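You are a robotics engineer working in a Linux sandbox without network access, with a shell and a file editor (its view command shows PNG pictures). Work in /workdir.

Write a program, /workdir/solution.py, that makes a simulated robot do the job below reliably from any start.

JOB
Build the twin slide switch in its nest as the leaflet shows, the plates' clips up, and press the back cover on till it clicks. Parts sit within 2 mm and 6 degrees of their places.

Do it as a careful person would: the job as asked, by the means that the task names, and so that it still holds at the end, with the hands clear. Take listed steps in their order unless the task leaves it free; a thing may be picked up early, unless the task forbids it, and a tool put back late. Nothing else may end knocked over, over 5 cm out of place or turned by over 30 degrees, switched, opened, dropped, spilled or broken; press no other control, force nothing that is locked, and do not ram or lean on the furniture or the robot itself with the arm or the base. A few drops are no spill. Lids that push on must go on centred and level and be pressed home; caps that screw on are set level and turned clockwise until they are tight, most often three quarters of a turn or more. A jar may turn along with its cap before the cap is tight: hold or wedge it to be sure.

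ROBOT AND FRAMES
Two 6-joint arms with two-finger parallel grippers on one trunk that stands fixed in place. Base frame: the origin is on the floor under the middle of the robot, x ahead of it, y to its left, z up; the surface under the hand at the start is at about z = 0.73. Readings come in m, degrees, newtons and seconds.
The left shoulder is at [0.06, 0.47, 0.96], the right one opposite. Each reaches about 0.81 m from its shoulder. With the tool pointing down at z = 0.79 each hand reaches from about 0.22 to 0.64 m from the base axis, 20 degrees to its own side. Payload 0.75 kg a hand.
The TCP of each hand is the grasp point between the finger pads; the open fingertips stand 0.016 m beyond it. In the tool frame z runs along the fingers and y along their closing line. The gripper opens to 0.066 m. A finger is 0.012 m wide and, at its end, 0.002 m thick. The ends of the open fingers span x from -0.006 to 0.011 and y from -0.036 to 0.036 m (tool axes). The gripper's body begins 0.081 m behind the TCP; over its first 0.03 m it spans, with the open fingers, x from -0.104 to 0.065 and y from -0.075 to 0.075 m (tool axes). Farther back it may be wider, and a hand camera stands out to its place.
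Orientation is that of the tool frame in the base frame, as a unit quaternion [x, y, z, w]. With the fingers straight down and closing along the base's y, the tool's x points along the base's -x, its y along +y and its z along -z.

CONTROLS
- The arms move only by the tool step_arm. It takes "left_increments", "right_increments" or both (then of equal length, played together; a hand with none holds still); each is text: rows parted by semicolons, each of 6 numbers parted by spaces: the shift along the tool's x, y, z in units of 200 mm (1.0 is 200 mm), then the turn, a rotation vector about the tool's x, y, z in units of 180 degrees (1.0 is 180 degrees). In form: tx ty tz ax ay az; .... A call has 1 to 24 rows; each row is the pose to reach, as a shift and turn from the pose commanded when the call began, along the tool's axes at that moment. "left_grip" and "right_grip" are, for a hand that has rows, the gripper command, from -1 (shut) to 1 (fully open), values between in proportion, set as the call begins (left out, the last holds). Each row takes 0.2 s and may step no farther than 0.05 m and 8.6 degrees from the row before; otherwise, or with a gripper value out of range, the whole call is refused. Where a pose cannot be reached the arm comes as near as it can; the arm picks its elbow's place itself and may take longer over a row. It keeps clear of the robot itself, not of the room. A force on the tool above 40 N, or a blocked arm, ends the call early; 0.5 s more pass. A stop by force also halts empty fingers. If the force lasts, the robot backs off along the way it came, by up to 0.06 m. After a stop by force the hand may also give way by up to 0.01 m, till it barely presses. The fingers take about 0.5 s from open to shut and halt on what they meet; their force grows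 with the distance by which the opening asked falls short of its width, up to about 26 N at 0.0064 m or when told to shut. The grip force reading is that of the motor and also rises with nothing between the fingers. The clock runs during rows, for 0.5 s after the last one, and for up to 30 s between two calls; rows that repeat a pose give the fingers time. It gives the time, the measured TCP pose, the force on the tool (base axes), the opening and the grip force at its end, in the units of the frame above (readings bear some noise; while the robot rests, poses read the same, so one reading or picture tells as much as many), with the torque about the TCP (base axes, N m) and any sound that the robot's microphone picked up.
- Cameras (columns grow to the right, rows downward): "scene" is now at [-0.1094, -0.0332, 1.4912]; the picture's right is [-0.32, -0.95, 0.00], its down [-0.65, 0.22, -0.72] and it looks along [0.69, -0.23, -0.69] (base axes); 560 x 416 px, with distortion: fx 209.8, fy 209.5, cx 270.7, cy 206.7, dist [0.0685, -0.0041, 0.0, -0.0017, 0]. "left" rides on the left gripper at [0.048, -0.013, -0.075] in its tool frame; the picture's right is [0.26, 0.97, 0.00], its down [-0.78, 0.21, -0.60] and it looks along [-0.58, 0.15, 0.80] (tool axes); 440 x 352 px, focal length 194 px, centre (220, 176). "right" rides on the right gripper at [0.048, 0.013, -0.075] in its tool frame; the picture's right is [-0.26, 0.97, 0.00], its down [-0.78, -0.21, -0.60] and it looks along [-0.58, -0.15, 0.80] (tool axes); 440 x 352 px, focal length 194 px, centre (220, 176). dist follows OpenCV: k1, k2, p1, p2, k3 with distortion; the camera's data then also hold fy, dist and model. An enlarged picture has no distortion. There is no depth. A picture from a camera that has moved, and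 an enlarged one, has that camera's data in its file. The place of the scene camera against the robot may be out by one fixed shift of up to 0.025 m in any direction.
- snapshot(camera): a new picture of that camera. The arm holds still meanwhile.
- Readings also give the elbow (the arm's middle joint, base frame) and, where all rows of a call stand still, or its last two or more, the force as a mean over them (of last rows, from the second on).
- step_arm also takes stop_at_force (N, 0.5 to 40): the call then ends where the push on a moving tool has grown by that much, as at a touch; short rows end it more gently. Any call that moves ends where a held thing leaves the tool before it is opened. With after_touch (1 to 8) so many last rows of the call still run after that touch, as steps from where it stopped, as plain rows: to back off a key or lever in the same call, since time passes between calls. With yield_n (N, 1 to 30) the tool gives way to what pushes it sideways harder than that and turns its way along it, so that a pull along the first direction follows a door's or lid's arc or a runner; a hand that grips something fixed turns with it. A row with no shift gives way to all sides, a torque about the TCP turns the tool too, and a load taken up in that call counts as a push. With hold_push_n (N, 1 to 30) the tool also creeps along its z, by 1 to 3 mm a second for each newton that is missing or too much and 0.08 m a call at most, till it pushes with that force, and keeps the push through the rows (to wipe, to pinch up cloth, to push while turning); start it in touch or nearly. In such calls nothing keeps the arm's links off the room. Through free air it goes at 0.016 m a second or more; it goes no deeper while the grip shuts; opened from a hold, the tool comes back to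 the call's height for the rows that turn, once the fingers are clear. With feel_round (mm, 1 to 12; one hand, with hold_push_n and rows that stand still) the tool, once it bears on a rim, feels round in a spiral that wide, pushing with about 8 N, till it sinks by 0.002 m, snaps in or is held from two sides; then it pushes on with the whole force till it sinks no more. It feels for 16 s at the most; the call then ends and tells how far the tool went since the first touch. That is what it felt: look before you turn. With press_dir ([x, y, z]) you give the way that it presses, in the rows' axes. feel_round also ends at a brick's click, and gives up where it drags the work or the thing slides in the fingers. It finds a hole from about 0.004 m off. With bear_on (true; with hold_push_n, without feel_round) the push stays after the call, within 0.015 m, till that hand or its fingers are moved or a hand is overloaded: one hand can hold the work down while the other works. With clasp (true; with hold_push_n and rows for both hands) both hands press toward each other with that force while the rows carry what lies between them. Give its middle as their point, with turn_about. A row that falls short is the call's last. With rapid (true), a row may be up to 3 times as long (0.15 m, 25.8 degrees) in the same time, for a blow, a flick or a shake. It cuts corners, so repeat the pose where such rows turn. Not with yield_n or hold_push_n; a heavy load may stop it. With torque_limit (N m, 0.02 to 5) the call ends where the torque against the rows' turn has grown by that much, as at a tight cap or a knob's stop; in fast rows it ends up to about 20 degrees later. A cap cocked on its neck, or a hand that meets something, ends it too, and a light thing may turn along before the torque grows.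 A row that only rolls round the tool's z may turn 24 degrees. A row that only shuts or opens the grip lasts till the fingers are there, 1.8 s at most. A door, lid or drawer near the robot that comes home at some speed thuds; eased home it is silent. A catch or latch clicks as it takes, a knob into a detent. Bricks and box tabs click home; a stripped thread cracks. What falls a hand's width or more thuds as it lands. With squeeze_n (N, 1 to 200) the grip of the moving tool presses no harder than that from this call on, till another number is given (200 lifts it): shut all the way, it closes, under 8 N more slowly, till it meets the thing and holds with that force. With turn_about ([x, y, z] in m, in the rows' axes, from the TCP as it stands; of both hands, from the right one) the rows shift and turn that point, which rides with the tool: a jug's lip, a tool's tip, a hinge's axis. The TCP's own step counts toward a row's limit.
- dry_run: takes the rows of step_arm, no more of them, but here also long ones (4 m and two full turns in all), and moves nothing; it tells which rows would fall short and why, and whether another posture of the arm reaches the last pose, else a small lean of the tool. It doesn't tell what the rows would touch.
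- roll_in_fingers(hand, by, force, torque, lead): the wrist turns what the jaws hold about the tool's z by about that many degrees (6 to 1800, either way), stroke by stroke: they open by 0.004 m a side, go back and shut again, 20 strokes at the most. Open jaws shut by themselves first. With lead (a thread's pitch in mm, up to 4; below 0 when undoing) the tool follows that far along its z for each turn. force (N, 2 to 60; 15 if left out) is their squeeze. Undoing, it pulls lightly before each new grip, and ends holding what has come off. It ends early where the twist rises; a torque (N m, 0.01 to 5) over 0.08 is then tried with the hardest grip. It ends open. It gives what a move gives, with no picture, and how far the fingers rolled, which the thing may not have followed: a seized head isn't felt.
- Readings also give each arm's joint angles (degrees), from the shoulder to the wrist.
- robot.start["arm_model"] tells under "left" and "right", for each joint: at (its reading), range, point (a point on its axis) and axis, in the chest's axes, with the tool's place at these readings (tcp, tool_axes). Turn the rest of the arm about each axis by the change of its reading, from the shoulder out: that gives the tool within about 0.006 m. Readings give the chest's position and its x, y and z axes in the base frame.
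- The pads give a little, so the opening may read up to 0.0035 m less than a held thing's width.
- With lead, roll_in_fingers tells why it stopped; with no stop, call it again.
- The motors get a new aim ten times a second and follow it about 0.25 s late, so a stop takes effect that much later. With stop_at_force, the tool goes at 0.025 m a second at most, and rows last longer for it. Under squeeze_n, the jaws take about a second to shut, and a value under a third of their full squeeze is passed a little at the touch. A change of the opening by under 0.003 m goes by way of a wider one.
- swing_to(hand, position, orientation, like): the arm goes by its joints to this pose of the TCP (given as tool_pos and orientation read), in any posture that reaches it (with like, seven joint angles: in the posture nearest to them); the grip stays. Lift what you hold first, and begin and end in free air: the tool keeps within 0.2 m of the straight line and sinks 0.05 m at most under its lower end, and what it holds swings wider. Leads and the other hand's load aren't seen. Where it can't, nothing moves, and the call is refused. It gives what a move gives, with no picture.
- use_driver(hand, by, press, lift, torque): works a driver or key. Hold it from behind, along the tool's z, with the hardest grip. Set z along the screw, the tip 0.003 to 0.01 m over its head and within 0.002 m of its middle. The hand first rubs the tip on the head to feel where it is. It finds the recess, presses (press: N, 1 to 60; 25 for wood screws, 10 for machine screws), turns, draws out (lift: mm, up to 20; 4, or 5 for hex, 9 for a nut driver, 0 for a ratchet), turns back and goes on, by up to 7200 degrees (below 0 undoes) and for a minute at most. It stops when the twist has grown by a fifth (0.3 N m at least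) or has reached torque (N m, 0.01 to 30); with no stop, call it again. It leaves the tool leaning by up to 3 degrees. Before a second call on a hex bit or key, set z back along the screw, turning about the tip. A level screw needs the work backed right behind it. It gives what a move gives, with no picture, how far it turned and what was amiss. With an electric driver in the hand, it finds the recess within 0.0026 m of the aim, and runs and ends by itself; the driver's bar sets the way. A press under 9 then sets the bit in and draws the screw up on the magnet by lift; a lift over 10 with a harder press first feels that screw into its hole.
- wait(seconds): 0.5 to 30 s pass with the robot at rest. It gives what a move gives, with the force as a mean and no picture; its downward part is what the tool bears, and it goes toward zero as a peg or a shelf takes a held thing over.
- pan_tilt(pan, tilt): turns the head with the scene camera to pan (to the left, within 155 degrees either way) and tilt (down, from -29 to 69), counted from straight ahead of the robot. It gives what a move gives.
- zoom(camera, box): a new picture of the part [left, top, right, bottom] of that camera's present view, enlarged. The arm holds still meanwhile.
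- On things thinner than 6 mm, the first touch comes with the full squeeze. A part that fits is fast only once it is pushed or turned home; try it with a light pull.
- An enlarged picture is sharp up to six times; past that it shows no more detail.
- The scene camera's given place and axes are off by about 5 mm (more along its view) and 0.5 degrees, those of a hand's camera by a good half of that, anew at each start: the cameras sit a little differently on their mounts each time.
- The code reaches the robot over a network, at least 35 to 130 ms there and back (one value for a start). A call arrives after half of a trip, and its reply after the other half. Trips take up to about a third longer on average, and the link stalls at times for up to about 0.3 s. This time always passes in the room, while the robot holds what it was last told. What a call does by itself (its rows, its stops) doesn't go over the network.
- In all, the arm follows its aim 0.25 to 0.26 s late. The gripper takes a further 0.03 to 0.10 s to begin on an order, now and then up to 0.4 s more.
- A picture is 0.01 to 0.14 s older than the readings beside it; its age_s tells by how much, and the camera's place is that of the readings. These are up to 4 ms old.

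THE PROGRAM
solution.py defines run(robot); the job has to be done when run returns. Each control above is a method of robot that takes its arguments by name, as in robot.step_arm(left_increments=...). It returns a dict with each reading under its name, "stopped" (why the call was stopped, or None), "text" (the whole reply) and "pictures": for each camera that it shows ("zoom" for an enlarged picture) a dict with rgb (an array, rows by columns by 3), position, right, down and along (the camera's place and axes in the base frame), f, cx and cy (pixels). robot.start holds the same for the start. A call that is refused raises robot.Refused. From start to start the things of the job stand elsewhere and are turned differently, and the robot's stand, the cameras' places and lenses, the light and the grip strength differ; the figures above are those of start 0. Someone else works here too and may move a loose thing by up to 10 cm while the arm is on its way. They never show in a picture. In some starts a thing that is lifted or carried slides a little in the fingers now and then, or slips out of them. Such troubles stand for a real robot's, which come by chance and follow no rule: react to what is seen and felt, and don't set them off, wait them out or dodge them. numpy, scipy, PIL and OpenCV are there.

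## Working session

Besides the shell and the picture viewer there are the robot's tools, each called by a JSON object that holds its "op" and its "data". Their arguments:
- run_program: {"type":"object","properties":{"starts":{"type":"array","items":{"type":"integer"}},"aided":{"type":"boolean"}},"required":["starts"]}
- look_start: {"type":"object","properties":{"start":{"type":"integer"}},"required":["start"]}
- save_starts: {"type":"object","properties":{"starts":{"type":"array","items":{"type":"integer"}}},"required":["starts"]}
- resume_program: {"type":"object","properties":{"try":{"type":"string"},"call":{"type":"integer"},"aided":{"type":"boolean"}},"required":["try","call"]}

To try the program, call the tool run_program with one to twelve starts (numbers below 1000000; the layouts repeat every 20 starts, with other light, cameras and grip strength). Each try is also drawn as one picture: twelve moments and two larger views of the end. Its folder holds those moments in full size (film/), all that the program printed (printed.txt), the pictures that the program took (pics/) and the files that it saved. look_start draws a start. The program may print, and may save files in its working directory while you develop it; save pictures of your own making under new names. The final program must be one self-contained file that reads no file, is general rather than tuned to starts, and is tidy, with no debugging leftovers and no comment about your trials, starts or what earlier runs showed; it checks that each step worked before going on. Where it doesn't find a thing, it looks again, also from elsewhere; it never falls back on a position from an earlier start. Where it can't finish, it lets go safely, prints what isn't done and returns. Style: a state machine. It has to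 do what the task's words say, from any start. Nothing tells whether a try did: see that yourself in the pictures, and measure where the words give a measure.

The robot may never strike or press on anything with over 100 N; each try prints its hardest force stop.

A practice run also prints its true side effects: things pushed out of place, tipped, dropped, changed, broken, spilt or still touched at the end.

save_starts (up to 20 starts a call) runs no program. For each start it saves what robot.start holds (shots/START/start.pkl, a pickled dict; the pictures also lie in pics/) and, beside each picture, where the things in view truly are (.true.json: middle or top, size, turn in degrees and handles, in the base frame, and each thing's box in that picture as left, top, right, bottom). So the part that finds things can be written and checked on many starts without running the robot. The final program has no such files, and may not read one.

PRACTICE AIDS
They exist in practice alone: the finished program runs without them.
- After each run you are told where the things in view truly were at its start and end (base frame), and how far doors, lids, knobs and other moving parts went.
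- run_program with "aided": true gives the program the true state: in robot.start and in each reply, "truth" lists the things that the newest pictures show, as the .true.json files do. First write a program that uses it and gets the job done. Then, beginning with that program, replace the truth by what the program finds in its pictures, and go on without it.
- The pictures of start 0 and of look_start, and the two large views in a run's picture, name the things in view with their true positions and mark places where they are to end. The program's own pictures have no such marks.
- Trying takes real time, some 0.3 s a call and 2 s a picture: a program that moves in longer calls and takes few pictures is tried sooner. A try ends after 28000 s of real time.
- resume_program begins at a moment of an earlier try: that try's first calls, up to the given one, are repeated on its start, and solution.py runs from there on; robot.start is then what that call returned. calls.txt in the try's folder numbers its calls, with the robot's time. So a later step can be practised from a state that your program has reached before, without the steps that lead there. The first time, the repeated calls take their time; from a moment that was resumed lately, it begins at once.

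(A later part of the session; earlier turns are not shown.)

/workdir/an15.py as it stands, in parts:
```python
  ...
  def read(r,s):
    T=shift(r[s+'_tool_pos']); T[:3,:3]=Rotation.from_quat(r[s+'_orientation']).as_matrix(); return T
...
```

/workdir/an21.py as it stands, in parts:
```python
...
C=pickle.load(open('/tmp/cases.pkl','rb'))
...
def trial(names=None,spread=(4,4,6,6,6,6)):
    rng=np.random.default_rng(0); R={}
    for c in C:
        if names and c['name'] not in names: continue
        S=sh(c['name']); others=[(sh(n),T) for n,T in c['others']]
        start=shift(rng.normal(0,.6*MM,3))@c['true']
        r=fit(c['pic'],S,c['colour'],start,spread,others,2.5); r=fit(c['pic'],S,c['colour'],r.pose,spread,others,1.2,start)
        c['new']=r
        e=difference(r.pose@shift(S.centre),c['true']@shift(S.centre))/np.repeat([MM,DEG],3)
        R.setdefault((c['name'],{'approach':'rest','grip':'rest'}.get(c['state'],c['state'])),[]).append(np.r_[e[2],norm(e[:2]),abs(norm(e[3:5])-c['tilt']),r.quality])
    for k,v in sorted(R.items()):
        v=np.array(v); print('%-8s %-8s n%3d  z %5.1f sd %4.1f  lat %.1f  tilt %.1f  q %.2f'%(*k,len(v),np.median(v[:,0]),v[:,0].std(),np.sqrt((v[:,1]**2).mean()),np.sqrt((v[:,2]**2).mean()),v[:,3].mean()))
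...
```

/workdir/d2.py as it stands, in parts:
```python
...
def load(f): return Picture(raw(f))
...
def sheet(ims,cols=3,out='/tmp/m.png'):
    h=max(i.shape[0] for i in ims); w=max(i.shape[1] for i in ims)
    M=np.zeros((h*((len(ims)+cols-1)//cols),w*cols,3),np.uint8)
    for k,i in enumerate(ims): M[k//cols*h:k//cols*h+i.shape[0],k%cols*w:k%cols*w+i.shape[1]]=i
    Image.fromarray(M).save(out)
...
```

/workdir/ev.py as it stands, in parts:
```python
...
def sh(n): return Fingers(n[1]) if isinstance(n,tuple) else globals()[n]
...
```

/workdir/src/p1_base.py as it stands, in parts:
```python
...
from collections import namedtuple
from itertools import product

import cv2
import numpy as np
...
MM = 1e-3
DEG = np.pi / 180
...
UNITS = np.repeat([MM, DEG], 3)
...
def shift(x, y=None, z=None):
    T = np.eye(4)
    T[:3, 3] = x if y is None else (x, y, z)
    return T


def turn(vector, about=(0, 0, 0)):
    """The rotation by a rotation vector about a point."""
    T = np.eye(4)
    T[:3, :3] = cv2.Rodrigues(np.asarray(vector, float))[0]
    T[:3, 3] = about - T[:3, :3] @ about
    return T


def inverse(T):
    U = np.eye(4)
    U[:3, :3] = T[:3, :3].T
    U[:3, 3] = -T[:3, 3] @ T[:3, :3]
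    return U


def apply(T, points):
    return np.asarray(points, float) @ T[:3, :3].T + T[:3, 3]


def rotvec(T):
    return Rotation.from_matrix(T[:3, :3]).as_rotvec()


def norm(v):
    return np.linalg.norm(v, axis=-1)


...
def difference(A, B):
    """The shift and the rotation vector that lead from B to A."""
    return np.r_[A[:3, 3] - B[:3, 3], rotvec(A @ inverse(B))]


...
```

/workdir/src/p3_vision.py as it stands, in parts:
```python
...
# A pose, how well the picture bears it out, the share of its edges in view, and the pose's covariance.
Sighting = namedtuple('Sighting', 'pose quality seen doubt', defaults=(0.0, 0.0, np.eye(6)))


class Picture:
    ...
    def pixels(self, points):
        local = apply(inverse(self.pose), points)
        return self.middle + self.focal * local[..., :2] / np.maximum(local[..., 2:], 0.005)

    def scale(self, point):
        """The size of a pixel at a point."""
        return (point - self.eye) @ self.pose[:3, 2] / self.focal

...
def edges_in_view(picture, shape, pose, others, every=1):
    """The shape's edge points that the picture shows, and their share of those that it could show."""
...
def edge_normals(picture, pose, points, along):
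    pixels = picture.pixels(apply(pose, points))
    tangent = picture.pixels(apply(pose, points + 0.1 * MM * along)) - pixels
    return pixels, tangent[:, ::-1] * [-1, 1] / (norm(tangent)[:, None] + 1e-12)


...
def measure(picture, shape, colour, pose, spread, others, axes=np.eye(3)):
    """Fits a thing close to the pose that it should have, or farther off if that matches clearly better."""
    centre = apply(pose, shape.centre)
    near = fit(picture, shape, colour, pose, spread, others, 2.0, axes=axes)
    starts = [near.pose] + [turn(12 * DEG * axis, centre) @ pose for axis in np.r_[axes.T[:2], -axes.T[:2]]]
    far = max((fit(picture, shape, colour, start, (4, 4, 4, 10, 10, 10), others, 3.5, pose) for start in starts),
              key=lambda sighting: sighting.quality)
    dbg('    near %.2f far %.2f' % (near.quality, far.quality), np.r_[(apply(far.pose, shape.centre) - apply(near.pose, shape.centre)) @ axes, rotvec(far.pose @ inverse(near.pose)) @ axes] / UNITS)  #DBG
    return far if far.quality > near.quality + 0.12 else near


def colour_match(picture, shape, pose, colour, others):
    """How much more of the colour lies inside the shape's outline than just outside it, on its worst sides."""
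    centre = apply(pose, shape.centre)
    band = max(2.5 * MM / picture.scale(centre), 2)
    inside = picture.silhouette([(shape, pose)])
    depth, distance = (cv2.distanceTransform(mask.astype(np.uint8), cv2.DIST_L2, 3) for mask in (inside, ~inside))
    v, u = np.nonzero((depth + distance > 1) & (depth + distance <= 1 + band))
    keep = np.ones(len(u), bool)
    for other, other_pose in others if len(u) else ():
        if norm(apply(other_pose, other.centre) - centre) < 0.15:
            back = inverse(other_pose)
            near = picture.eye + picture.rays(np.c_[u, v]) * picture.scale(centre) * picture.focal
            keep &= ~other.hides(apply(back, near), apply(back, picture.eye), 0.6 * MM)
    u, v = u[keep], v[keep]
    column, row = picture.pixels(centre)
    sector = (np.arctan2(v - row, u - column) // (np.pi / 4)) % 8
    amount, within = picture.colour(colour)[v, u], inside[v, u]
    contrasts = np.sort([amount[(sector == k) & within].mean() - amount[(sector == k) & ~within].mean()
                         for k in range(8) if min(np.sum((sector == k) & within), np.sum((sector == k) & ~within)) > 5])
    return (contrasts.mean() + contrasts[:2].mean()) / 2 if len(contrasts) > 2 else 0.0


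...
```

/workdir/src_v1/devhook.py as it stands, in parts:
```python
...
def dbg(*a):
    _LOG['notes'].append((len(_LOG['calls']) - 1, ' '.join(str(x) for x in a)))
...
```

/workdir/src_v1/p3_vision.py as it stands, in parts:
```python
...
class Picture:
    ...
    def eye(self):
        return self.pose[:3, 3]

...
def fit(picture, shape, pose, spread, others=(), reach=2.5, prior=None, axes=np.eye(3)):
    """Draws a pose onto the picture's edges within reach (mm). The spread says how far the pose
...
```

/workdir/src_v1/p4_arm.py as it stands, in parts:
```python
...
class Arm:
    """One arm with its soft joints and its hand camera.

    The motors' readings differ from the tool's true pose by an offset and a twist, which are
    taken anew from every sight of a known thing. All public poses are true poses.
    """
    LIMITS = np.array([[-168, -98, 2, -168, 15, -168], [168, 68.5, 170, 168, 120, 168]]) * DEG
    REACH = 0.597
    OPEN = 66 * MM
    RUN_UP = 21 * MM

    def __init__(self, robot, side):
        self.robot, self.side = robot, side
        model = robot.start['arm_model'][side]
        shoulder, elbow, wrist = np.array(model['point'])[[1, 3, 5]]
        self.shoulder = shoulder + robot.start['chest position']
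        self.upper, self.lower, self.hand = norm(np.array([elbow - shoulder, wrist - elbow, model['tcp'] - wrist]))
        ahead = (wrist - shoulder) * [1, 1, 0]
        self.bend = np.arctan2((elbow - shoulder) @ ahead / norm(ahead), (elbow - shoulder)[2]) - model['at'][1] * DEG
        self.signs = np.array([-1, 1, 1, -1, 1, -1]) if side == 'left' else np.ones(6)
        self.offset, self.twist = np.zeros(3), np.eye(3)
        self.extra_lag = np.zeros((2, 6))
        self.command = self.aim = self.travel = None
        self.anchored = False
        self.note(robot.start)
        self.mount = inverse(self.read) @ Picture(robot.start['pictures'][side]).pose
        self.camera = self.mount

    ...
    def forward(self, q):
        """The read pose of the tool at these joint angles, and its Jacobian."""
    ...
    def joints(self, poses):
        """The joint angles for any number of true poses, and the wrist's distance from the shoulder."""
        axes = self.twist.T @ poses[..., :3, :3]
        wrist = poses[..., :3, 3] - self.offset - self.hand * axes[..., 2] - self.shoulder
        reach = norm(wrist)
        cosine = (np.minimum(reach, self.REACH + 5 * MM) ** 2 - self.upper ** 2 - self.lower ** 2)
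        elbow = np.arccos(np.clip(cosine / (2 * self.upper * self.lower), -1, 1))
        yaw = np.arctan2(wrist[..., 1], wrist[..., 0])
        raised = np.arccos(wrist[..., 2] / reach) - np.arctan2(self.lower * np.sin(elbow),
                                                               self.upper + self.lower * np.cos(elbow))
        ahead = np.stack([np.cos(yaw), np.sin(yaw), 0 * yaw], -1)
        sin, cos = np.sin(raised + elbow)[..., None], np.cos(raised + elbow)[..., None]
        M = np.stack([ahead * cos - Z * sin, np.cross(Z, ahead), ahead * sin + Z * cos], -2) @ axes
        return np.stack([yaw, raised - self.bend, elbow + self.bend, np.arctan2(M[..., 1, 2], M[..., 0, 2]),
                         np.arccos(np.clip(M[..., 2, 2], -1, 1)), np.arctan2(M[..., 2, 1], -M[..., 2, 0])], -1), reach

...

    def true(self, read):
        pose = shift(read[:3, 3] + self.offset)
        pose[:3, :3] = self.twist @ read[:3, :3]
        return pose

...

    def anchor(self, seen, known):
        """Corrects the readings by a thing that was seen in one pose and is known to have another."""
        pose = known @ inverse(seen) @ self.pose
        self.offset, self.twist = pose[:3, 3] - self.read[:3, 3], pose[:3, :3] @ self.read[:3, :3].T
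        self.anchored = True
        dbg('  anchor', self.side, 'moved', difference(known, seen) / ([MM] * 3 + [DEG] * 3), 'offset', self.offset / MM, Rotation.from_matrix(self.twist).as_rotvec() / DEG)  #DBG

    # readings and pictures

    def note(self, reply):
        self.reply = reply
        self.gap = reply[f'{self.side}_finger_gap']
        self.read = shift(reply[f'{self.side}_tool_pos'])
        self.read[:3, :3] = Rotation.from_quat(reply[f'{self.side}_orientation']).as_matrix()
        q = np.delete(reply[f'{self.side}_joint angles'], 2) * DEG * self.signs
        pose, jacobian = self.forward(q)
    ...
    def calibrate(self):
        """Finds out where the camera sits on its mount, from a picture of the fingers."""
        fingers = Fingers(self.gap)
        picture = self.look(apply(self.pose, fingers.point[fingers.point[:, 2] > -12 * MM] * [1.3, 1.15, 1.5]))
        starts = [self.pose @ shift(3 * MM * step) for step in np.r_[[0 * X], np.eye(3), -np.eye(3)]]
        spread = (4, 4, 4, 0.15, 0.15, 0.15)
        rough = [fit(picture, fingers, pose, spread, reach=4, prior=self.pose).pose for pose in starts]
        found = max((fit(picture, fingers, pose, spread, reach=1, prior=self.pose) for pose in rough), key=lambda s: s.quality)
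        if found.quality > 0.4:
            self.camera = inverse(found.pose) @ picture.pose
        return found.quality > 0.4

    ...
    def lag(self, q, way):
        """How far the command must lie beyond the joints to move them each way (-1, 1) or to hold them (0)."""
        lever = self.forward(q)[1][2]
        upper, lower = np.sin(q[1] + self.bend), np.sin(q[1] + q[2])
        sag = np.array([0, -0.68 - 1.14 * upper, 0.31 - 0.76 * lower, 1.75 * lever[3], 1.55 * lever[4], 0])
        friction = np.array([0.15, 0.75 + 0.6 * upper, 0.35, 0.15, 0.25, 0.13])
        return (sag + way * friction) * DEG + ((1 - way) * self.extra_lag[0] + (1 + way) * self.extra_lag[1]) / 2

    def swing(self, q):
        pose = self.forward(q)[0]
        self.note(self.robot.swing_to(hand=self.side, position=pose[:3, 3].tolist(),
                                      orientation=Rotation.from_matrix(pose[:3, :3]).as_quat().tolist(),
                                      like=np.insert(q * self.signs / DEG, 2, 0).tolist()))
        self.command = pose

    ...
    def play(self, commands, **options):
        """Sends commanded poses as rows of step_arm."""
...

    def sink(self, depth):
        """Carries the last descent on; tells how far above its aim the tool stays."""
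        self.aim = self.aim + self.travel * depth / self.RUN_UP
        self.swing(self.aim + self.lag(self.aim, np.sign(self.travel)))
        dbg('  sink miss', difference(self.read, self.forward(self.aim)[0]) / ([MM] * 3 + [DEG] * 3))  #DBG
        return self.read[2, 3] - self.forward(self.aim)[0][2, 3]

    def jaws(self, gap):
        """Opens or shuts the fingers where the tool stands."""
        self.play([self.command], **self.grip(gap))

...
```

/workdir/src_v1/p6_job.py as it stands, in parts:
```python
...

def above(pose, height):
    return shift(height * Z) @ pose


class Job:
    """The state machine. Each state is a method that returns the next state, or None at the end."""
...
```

```bash
cd /workdir; export OMP_NUM_THREADS=1 OPENBLAS_NUM_THREADS=1; cat > an23.py <<'P'
from an21 import *
out=[]
for c in C:
    if c['state'] not in ('approach','grip','inspect') or c['tilt']>0: continue
    S=sh(c['name']); others=[(sh(n),T) for n,T in c['others']]
    near=fit(c['pic'],S,c['colour'],c['true'],(2,2,.8,.6,.6,3),others,2); far=fit(c['pic'],S,c['colour'],near.pose,(4,4,4,10,10,10),others,2)
    out.append((far.quality-near.quality,c,near,far,S,others))
ims=[]; cnt={}
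for g,c,near,far,S,others in sorted(out,key=lambda o:-o[0]):
    cnt[c['name']]=cnt.get(c['name'],0)+1
    if cnt[c['name']]>{'PLATE':3,'SLIDER':2}.get(c['name'],1): continue
    pic=c['pic']; px=pic.pixels(apply(near.pose,S.corners.reshape(-1,3))); m=(px.max(0)+px.min(0))/2; h=np.ptp(px,axis=0).max()/2+8; s=200/h
    A=np.array([[s,0,200-s*m[0]],[0,s,200-s*m[1]]]); im=cv2.warpAffine((255*(pic.rgb/255)**(1/1.4)).astype(np.uint8),A,(400,400),flags=cv2.INTER_CUBIC)
    P,E,w,_=edges_in_view(pic,S,near.pose,others)
    for p,ww in zip(pic.pixels(apply(near.pose,P)),w): cv2.circle(im,tuple(((A@np.r_[p,1])*16).astype(int)),12,(255,0,255) if ww==1 else (0,255,255),-1,cv2.LINE_AA,4)
    cv2.putText(im,'%s %d %.2f %.2f'%(c['run'][4:],c['tag'],near.quality,far.quality),(3,14),0,.45,(255,255,0),1); ims.append(im)
sheet(ims,4)
P
python3 an23.py
```

```text
(no output)
```

View /tmp/m.png

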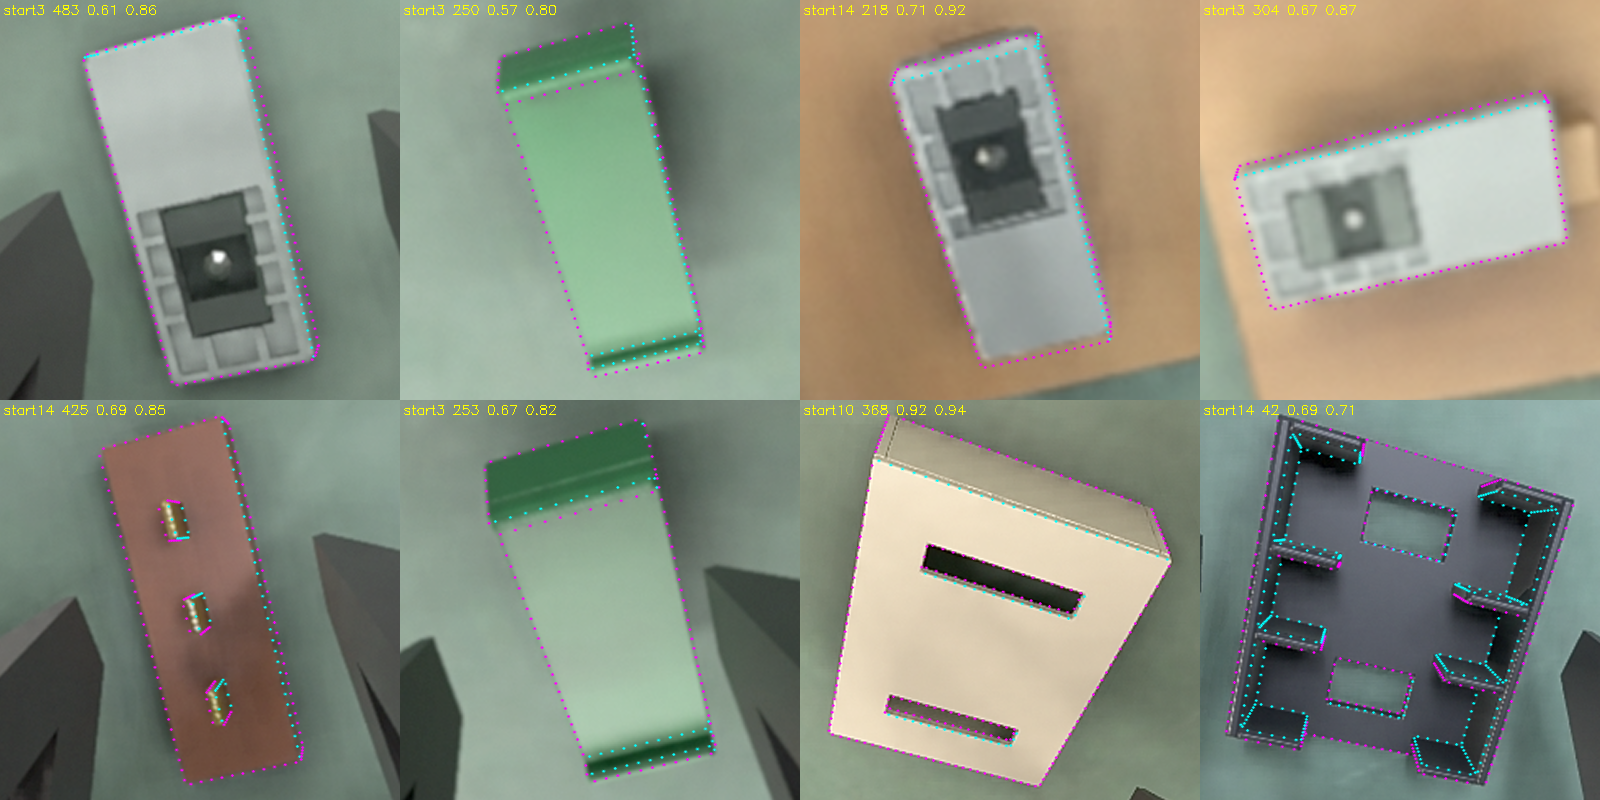

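```bash
cd /workdir; export OMP_NUM_THREADS=1 OPENBLAS_NUM_THREADS=1; cat > an24.py <<'P'
from an21 import *
rng=np.random.default_rng(0)
def one(c,start,spread):
    S=sh(c['name']); others=[(sh(n),T) for n,T in c['others']]; pic=c['pic']; centre=apply(start,S.centre); axes=np.eye(3)
    near=fit(pic,S,c['colour'],start,spread,others,2)
    starts=[near.pose]+[turn(12*DEG*a,centre)@start for a in np.r_[axes.T[:2],-axes.T[:2]]]
    far=max((fit(pic,S,c['colour'],s,(4,4,4,10,10,10),others,3.5,start) for s in starts),key=lambda s:s.quality)
    p,al,w,_=edges_in_view(pic,S,near.pose,others); p,al=p[w==1],al[w==1]
    px,n=edge_normals(pic,near.pose,p,al); d=np.sum((pic.pixels(apply(far.pose,p))-px)*n,1)*pic.scale(centre)/MM
    return near.quality,far.quality-near.quality,np.sqrt(np.mean(d*d)),norm(difference(far.pose,near.pose)[3:5])/DEG
R={}
for c in C[::1]:
    if c['state'] not in ('approach','grip','inspect') or c['tilt']>0 or c['name'] in('COVER','FRAME'): continue
    if c['state']!='inspect' and rng.random()<.5: continue
    S=sh(c['name']); ce=apply(c['true'],S.centre); T=c['true']
    for nm,start in (('ok',shift(rng.normal(0,.6*MM,3))@turn(rng.normal(0,.5*DEG,3),ce)@T),('long11',shift(0,0,-1.7*MM)@turn(11*DEG*T[:3,0]*rng.choice([-1,1]),ce)@T),('short5',shift(0,0,-1.7*MM)@turn(5*DEG*T[:3,1]*rng.choice([-1,1]),ce)@T),('short15',turn(15*DEG*T[:3,1]*rng.choice([-1,1]),ce)@T),('z4',shift(0,0,-4*MM)@T)):
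        R.setdefault((c['name'],nm),[]).append(one(c,start,(2,2,.8,.6,.6,3)))
for k,v in sorted(R.items()):
    v=np.array(v); print('%-8s %-7s n%2d'%(*k,len(v)),*[np.percentile(v[:,j],(0,20,50,80,100)).round(2 if j<3 else 0) for j in range(4)])
P
python3 an24.py
```

```text
PLATE    long11  n18 [0.69 0.74 0.81 0.83 0.86] [-0.01  0.04  0.06  0.1   0.18] [0.05 0.08 0.11 0.17 0.63] [1. 1. 3. 5. 9.]
PLATE    ok      n18 [0.67 0.74 0.85 0.91 0.92] [-0.03  0.02  0.04  0.11  0.21] [0.02 0.06 0.1  0.22 0.6 ] [ 0.  1.  2.  3. 10.]
PLATE    short15 n18 [0.56 0.62 0.67 0.75 0.84] [-0.    0.08  0.16  0.21  0.27] [0.1  0.17 0.37 0.71 1.07] [ 1.  4.  7. 10. 18.]
PLATE    short5  n18 [0.61 0.76 0.81 0.88 0.93] [-0.04  0.02  0.07  0.12  0.19] [0.03 0.06 0.16 0.31 0.64] [ 0.  1.  3.  5. 10.]
PLATE    z4      n18 [0.6  0.69 0.8  0.89 0.91] [-0.07  0.01  0.06  0.23  0.27] [0.04 0.11 0.32 0.51 0.69] [0. 1. 2. 3. 9.]
SLIDER   long11  n12 [0.23 0.6  0.72 0.75 0.84] [0.07 0.09 0.14 0.25 0.53] [0.2  0.25 0.5  0.71 1.84] [ 3.  6.  7. 10. 11.]
SLIDER   ok      n12 [0.63 0.78 0.84 0.87 0.92] [0.01 0.02 0.06 0.1  0.18] [0.03 0.13 0.17 0.39 0.57] [1. 1. 2. 2. 4.]
SLIDER   short15 n12 [0.43 0.59 0.62 0.63 0.79] [0.11 0.17 0.23 0.3  0.37] [0.84 1.24 1.54 1.7  2.56] [ 6.  7. 11. 12. 13.]
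SLIDER   short5  n12 [0.67 0.69 0.75 0.84 0.86] [0.04 0.08 0.11 0.16 0.18] [0.14 0.27 0.44 0.49 0.96] [0. 2. 3. 5. 7.]
SLIDER   z4      n12 [0.56 0.61 0.65 0.7  0.75] [0.12 0.16 0.22 0.25 0.29] [0.34 0.42 0.74 0.85 1.33] [0. 1. 2. 4. 8.]
TERMINAL long11  n15 [0.41 0.52 0.54 0.63 0.68] [0.12 0.15 0.24 0.31 0.41] [0.43 0.56 0.8  0.87 1.13] [ 5.  7. 10. 12. 14.]
TERMINAL ok      n15 [0.58 0.67 0.73 0.78 0.85] [0.01 0.03 0.05 0.1  0.15] [0.06 0.15 0.23 0.4  0.44] [1. 1. 2. 3. 5.]
TERMINAL short15 n15 [0.45 0.48 0.55 0.56 0.58] [0.09 0.13 0.2  0.28 0.31] [0.17 0.47 0.6  0.77 0.97] [ 7. 10. 11. 13. 14.]
TERMINAL short5  n15 [0.56 0.62 0.69 0.75 0.8 ] [-0.01  0.05  0.11  0.14  0.22] [0.07 0.26 0.36 0.46 0.6 ] [1. 3. 5. 6. 6.]
TERMINAL z4      n15 [0.46 0.57 0.64 0.7  0.71] [0.05 0.08 0.12 0.19 0.28] [0.12 0.25 0.45 0.5  0.69] [1. 1. 2. 5. 6.]
```

```bash
cd /workdir; export OMP_NUM_THREADS=1 OPENBLAS_NUM_THREADS=1; python3 - <<'P'
s=open('src/p3_vision.py').read()
a=s.index("    dbg('    near"); b=s.index('def colour_match')
s=s[:a]+'''    points, along, weight, _ = edges_in_view(picture, shape, near.pose, others)
    pixels, normals = edge_normals(picture, near.pose, points, along)
    apart = np.sum((picture.pixels(apply(far.pose, points)) - pixels) * normals, 1) * picture.scale(centre)
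    apart = np.sqrt(np.sum(weight * apart ** 2) / max(weight.sum(), 1))
    dbg('    near %.2f far %.2f apart %.2f' % (near.quality, far.quality, apart / MM), np.r_[(apply(far.pose, shape.centre) - apply(near.pose, shape.centre)) @ axes, rotvec(far.pose @ inverse(near.pose)) @ axes] / UNITS)  #DBG
    return far if far.quality > near.quality + 0.12 and apart > 0.65 * MM else near


'''+s[b:]
s=s.replace('''for start in starts),
              key=lambda sighting: sighting.quality)''','''for start in starts), key=QUALITY)''')
s=s.replace("key=lambda sighting: sighting.quality)","key=QUALITY)")
s=s.replace("defaults=(0.0, 0.0, np.eye(6)))\n","defaults=(0.0, 0.0, np.eye(6)))\nQUALITY = attrgetter('quality')\n")
open('src/p3_vision.py','w').write(s)
s=open('src/p1_base.py').read()
s=s.replace("from itertools import product\n","from itertools import product\nfrom operator import attrgetter\n")
s=s.replace('''def turn(vector''','''def above(pose, height):
    return shift(height * Z) @ pose


def turn(vector''')
open('src/p1_base.py','w').write(s)

s=open('src/p4_arm.py').read()
s=s.replace('''    The motors' readings differ from the tool's true pose by an offset and a twist, which are
    taken anew from every sight of a known thing. All public poses are true poses.''','''    The true joint angles differ from their readings, and the arm's base from its place on the map.
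    A Kalman filter learns these biases from every sight of a known thing. Public poses are true poses.''')
s=s.replace('''        self.offset, self.twist = np.zeros(3), np.eye(3)
''','''        self.bias = np.zeros(9)
        self.doubt = np.diag(np.r_[np.array([0.7, 0.6, 0.8, 2, 1.2, 2]) * DEG, np.array([15, 15, 1]) * MM] ** 2)
''')
s=s.replace("        self.anchored = False\n","")
s=s.replace('''        axes = self.twist.T @ poses[..., :3, :3]
        wrist = poses[..., :3, 3] - self.offset - self.hand''','''        axes = poses[..., :3, :3]
        wrist = poses[..., :3, 3] - self.bias[6:] - self.hand''')
s=s.replace('''        return np.stack([yaw, raised - self.bend, elbow + self.bend, np.arctan2(M[..., 1, 2], M[..., 0, 2]),
                         np.arccos(np.clip(M[..., 2, 2], -1, 1)), np.arctan2(M[..., 2, 1], -M[..., 2, 0])], -1), reach''','''        q = np.stack([yaw, raised - self.bend, elbow + self.bend, np.arctan2(M[..., 1, 2], M[..., 0, 2]),
                      np.arccos(np.clip(M[..., 2, 2], -1, 1)), np.arctan2(M[..., 2, 1], -M[..., 2, 0])], -1)
        return q - self.bias[:6], reach''')
a=s.index("    def true(self"); b=s.index("    # readings and pictures")
s=s[:a]+'''    def true(self, q):
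        return shift(self.bias[6:]) @ self.forward(q + self.bias[:6])[0]

    @property
    def pose(self):
        return self.true(self.q)

    def sway(self, point):
        """How the biases move a point that is seen from the hand, and how they turn the view."""
        rates = self.forward(self.q + self.bias[:6])[1]
        rates[:3] += np.cross(rates[3:].T, point - self.pose[:3, 3]).T
        return np.c_[rates, np.eye(6, 3)]

    def spread(self, point):
        """How far a thing at that point may seem shifted (mm) and turned (degrees) to the hand's camera."""
        rates = self.sway(point)
        return np.sqrt(np.diag(rates @ self.doubt @ rates.T)) / UNITS

    def learn(self, seen, known, doubt):
        """Corrects the biases by a thing that was seen in one pose and is known to have another.
        Tells whether the two agree well enough to be believed."""
        rates, miss = self.sway(seen[:3, 3]), difference(known, seen)
        weight = np.linalg.inv(rates @ self.doubt @ rates.T + doubt)
        dbg('  learn', self.side, miss / UNITS, 'chi %.0f' % (miss @ weight @ miss), 'sd', np.sqrt(np.diag(doubt)) / UNITS)  #DBG
        if miss @ weight @ miss > 40:
            self.doubt *= 2
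            return False
        gain = self.doubt @ rates.T @ weight
        self.bias += gain @ miss
        self.doubt += np.diag(np.r_[[0.05 * DEG] * 6, [0.2 * MM] * 3] ** 2) - gain @ rates @ self.doubt
        dbg('    bias', self.bias[:6] / DEG, self.bias[6:] / MM)  #DBG
        return True

'''+s[b:]
s=s.replace('''        rough = [fit(picture, fingers, pose, spread, reach=4, prior=self.pose).pose for pose in starts]
        found = max((fit(picture, fingers, pose, spread, reach=1, prior=self.pose) for pose in rough), key=lambda s: s.quality)
''','''        found = max((fit(picture, fingers, 'dark', pose, spread, reach=4, prior=self.pose) for pose in starts), key=QUALITY)
''')
s=s.replace("spread = (4, 4, 4, 0.15, 0.15, 0.15)","spread = (4, 4, 4, 0.25, 0.25, 0.25)")
a=s.index("    def sink(self"); b=s.index("    def jaws(self")
s=s[:a]+'''    def touch_down(self, depth):
        """Carries the last descent on in small steps, by that depth at most, till the tool is held up."""
        count = int(np.ceil(depth / (3.5 * MM)))
        for _ in range(count):
            before = self.read[2, 3]
            self.aim = self.aim + self.travel * depth / count / self.RUN_UP
            self.swing(self.aim + self.lag(self.aim, np.sign(self.travel)))
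            dbg('  sink miss', difference(self.read, self.forward(self.aim)[0]) / UNITS)  #DBG
            if self.read[2, 3] > max(before - 0.4 * depth / count, self.forward(self.aim)[0][2, 3] + 3 * MM):
                break

    def press(self, q, force):
        """Commands the joints so far beyond q that the held-up tool pushes straight down with about that force."""
        torques = self.forward(q)[1][2] * -force
        self.play([self.forward(q + self.lag(q, np.clip(torques, -1, 1)) + torques / self.STIFFNESS)[0]] * 3)

'''+s[b:]
s=s.replace("    REACH = 0.597\n","    STIFFNESS = np.array([170, 170, 250, 60, 60, 30])\n    REACH = 0.597\n")
s=s.replace("([MM] * 3 + [DEG] * 3)","UNITS")
open('src/p4_arm.py','w').write(s)
P
grep -n "arm.true\|\.true(" src/p5_plan.py
```

```text
251:        direct = np.array([arm.true(arm.forward(start + share * (goal - start))[0]) for share in shares])
```

```bash
cd /workdir; export OMP_NUM_THREADS=1 OPENBLAS_NUM_THREADS=1; python3 - <<'P'
import json,glob
for s in range(20):
    T={}
    for f in glob.glob(f'shots/{s}/pics/*.true.json'):
        d=json.load(open(f)); d=d['things'] if isinstance(d,dict) and 'things' in d else d
        for t in d:
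            if any(k in t['name'] for k in ('slider','switch plate','terminal','frame','cover')): T[(t['name'],tuple(t['centre']))]=t
    print(s,' '.join('%s(%d,%d|%d t%d)'%(k[0].split()[0][:3],1000*k[1][0],1000*k[1][1],round(1000*t['foot_top_z'][0]-730),t['tilt']) for k,t in sorted(T.items()) if 'slider' in k[0] or 'plate' in k[0] or t['tilt'] or t['foot_top_z'][0]>0.731))
P
```

```text
0 gre(574,241|0 t90) red(540,102|0 t0) sta(484,-96|6 t34) sta(519,-105|14 t0)
1 gre(552,124|0 t0) red(563,62|-11 t40) sta(471,-5|14 t0) sta(509,-10|6 t40)
2 gre(596,107|0 t0) red(436,152|0 t0) sta(483,-118|6 t35) sta(518,-118|14 t0)
3 gre(505,80|0 t0) red(588,145|0 t0) sta(470,-148|14 t0) sta(519,-162|14 t0)
4 gre(415,11|0 t0) red(554,-111|-11 t40) sta(471,-205|14 t0) sta(519,-205|14 t0)
5 gre(459,322|0 t0) red(557,-15|-11 t40) sta(472,-111|14 t0) sta(519,-105|14 t0)
6 gre(486,77|3 t0) red(554,188|0 t0) sta(481,-49|6 t44) sta(518,-46|14 t0)
7 gre(550,421|0 t0) red(395,88|0 t0) sta(519,-5|14 t0)
8 gre(611,421|0 t0) red(476,267|0 t0) sta(471,-5|14 t0) sta(515,-4|14 t0)
9 gre(605,135|0 t0) red(416,286|-11 t40) sta(487,-56|6 t0) sta(519,-55|14 t0)
10 gre(395,251|0 t0) red(465,116|0 t0) sta(471,-105|14 t0) sta(519,-105|14 t0)
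11 gre(466,360|0 t0) red(423,305|0 t0) sta(483,83|6 t36) sta(519,95|14 t0)
12 gre(477,228|0 t0) red(464,-145|-11 t40) sta(471,-205|14 t0) sta(503,-201|6 t0)
13 gre(522,133|-3 t77) red(621,142|0 t0) sta(485,-59|6 t0) sta(519,-55|14 t0)
14 gre(548,382|0 t0) red(354,179|0 t0) sta(471,-105|14 t0) sta(519,-105|14 t0)
15 gre(554,331|0 t0) red(545,150|0 t0) sta(484,-117|6 t0) sta(519,-105|14 t0)
16 gre(567,-134|0 t0) red(361,-155|0 t0) sta(471,-205|14 t0) sta(506,-195|6 t0)
17 gre(583,335|0 t0) red(408,57|0 t0) sta(487,-119|6 t0) sta(519,-105|14 t0)
18 gre(511,151|0 t90) red(417,84|0 t0) sta(472,-55|14 t0) sta(519,-55|14 t0)
19 gre(376,172|0 t0) red(501,59|0 t0) sta(487,-211|6 t0) sta(520,-220|14 t0)
```

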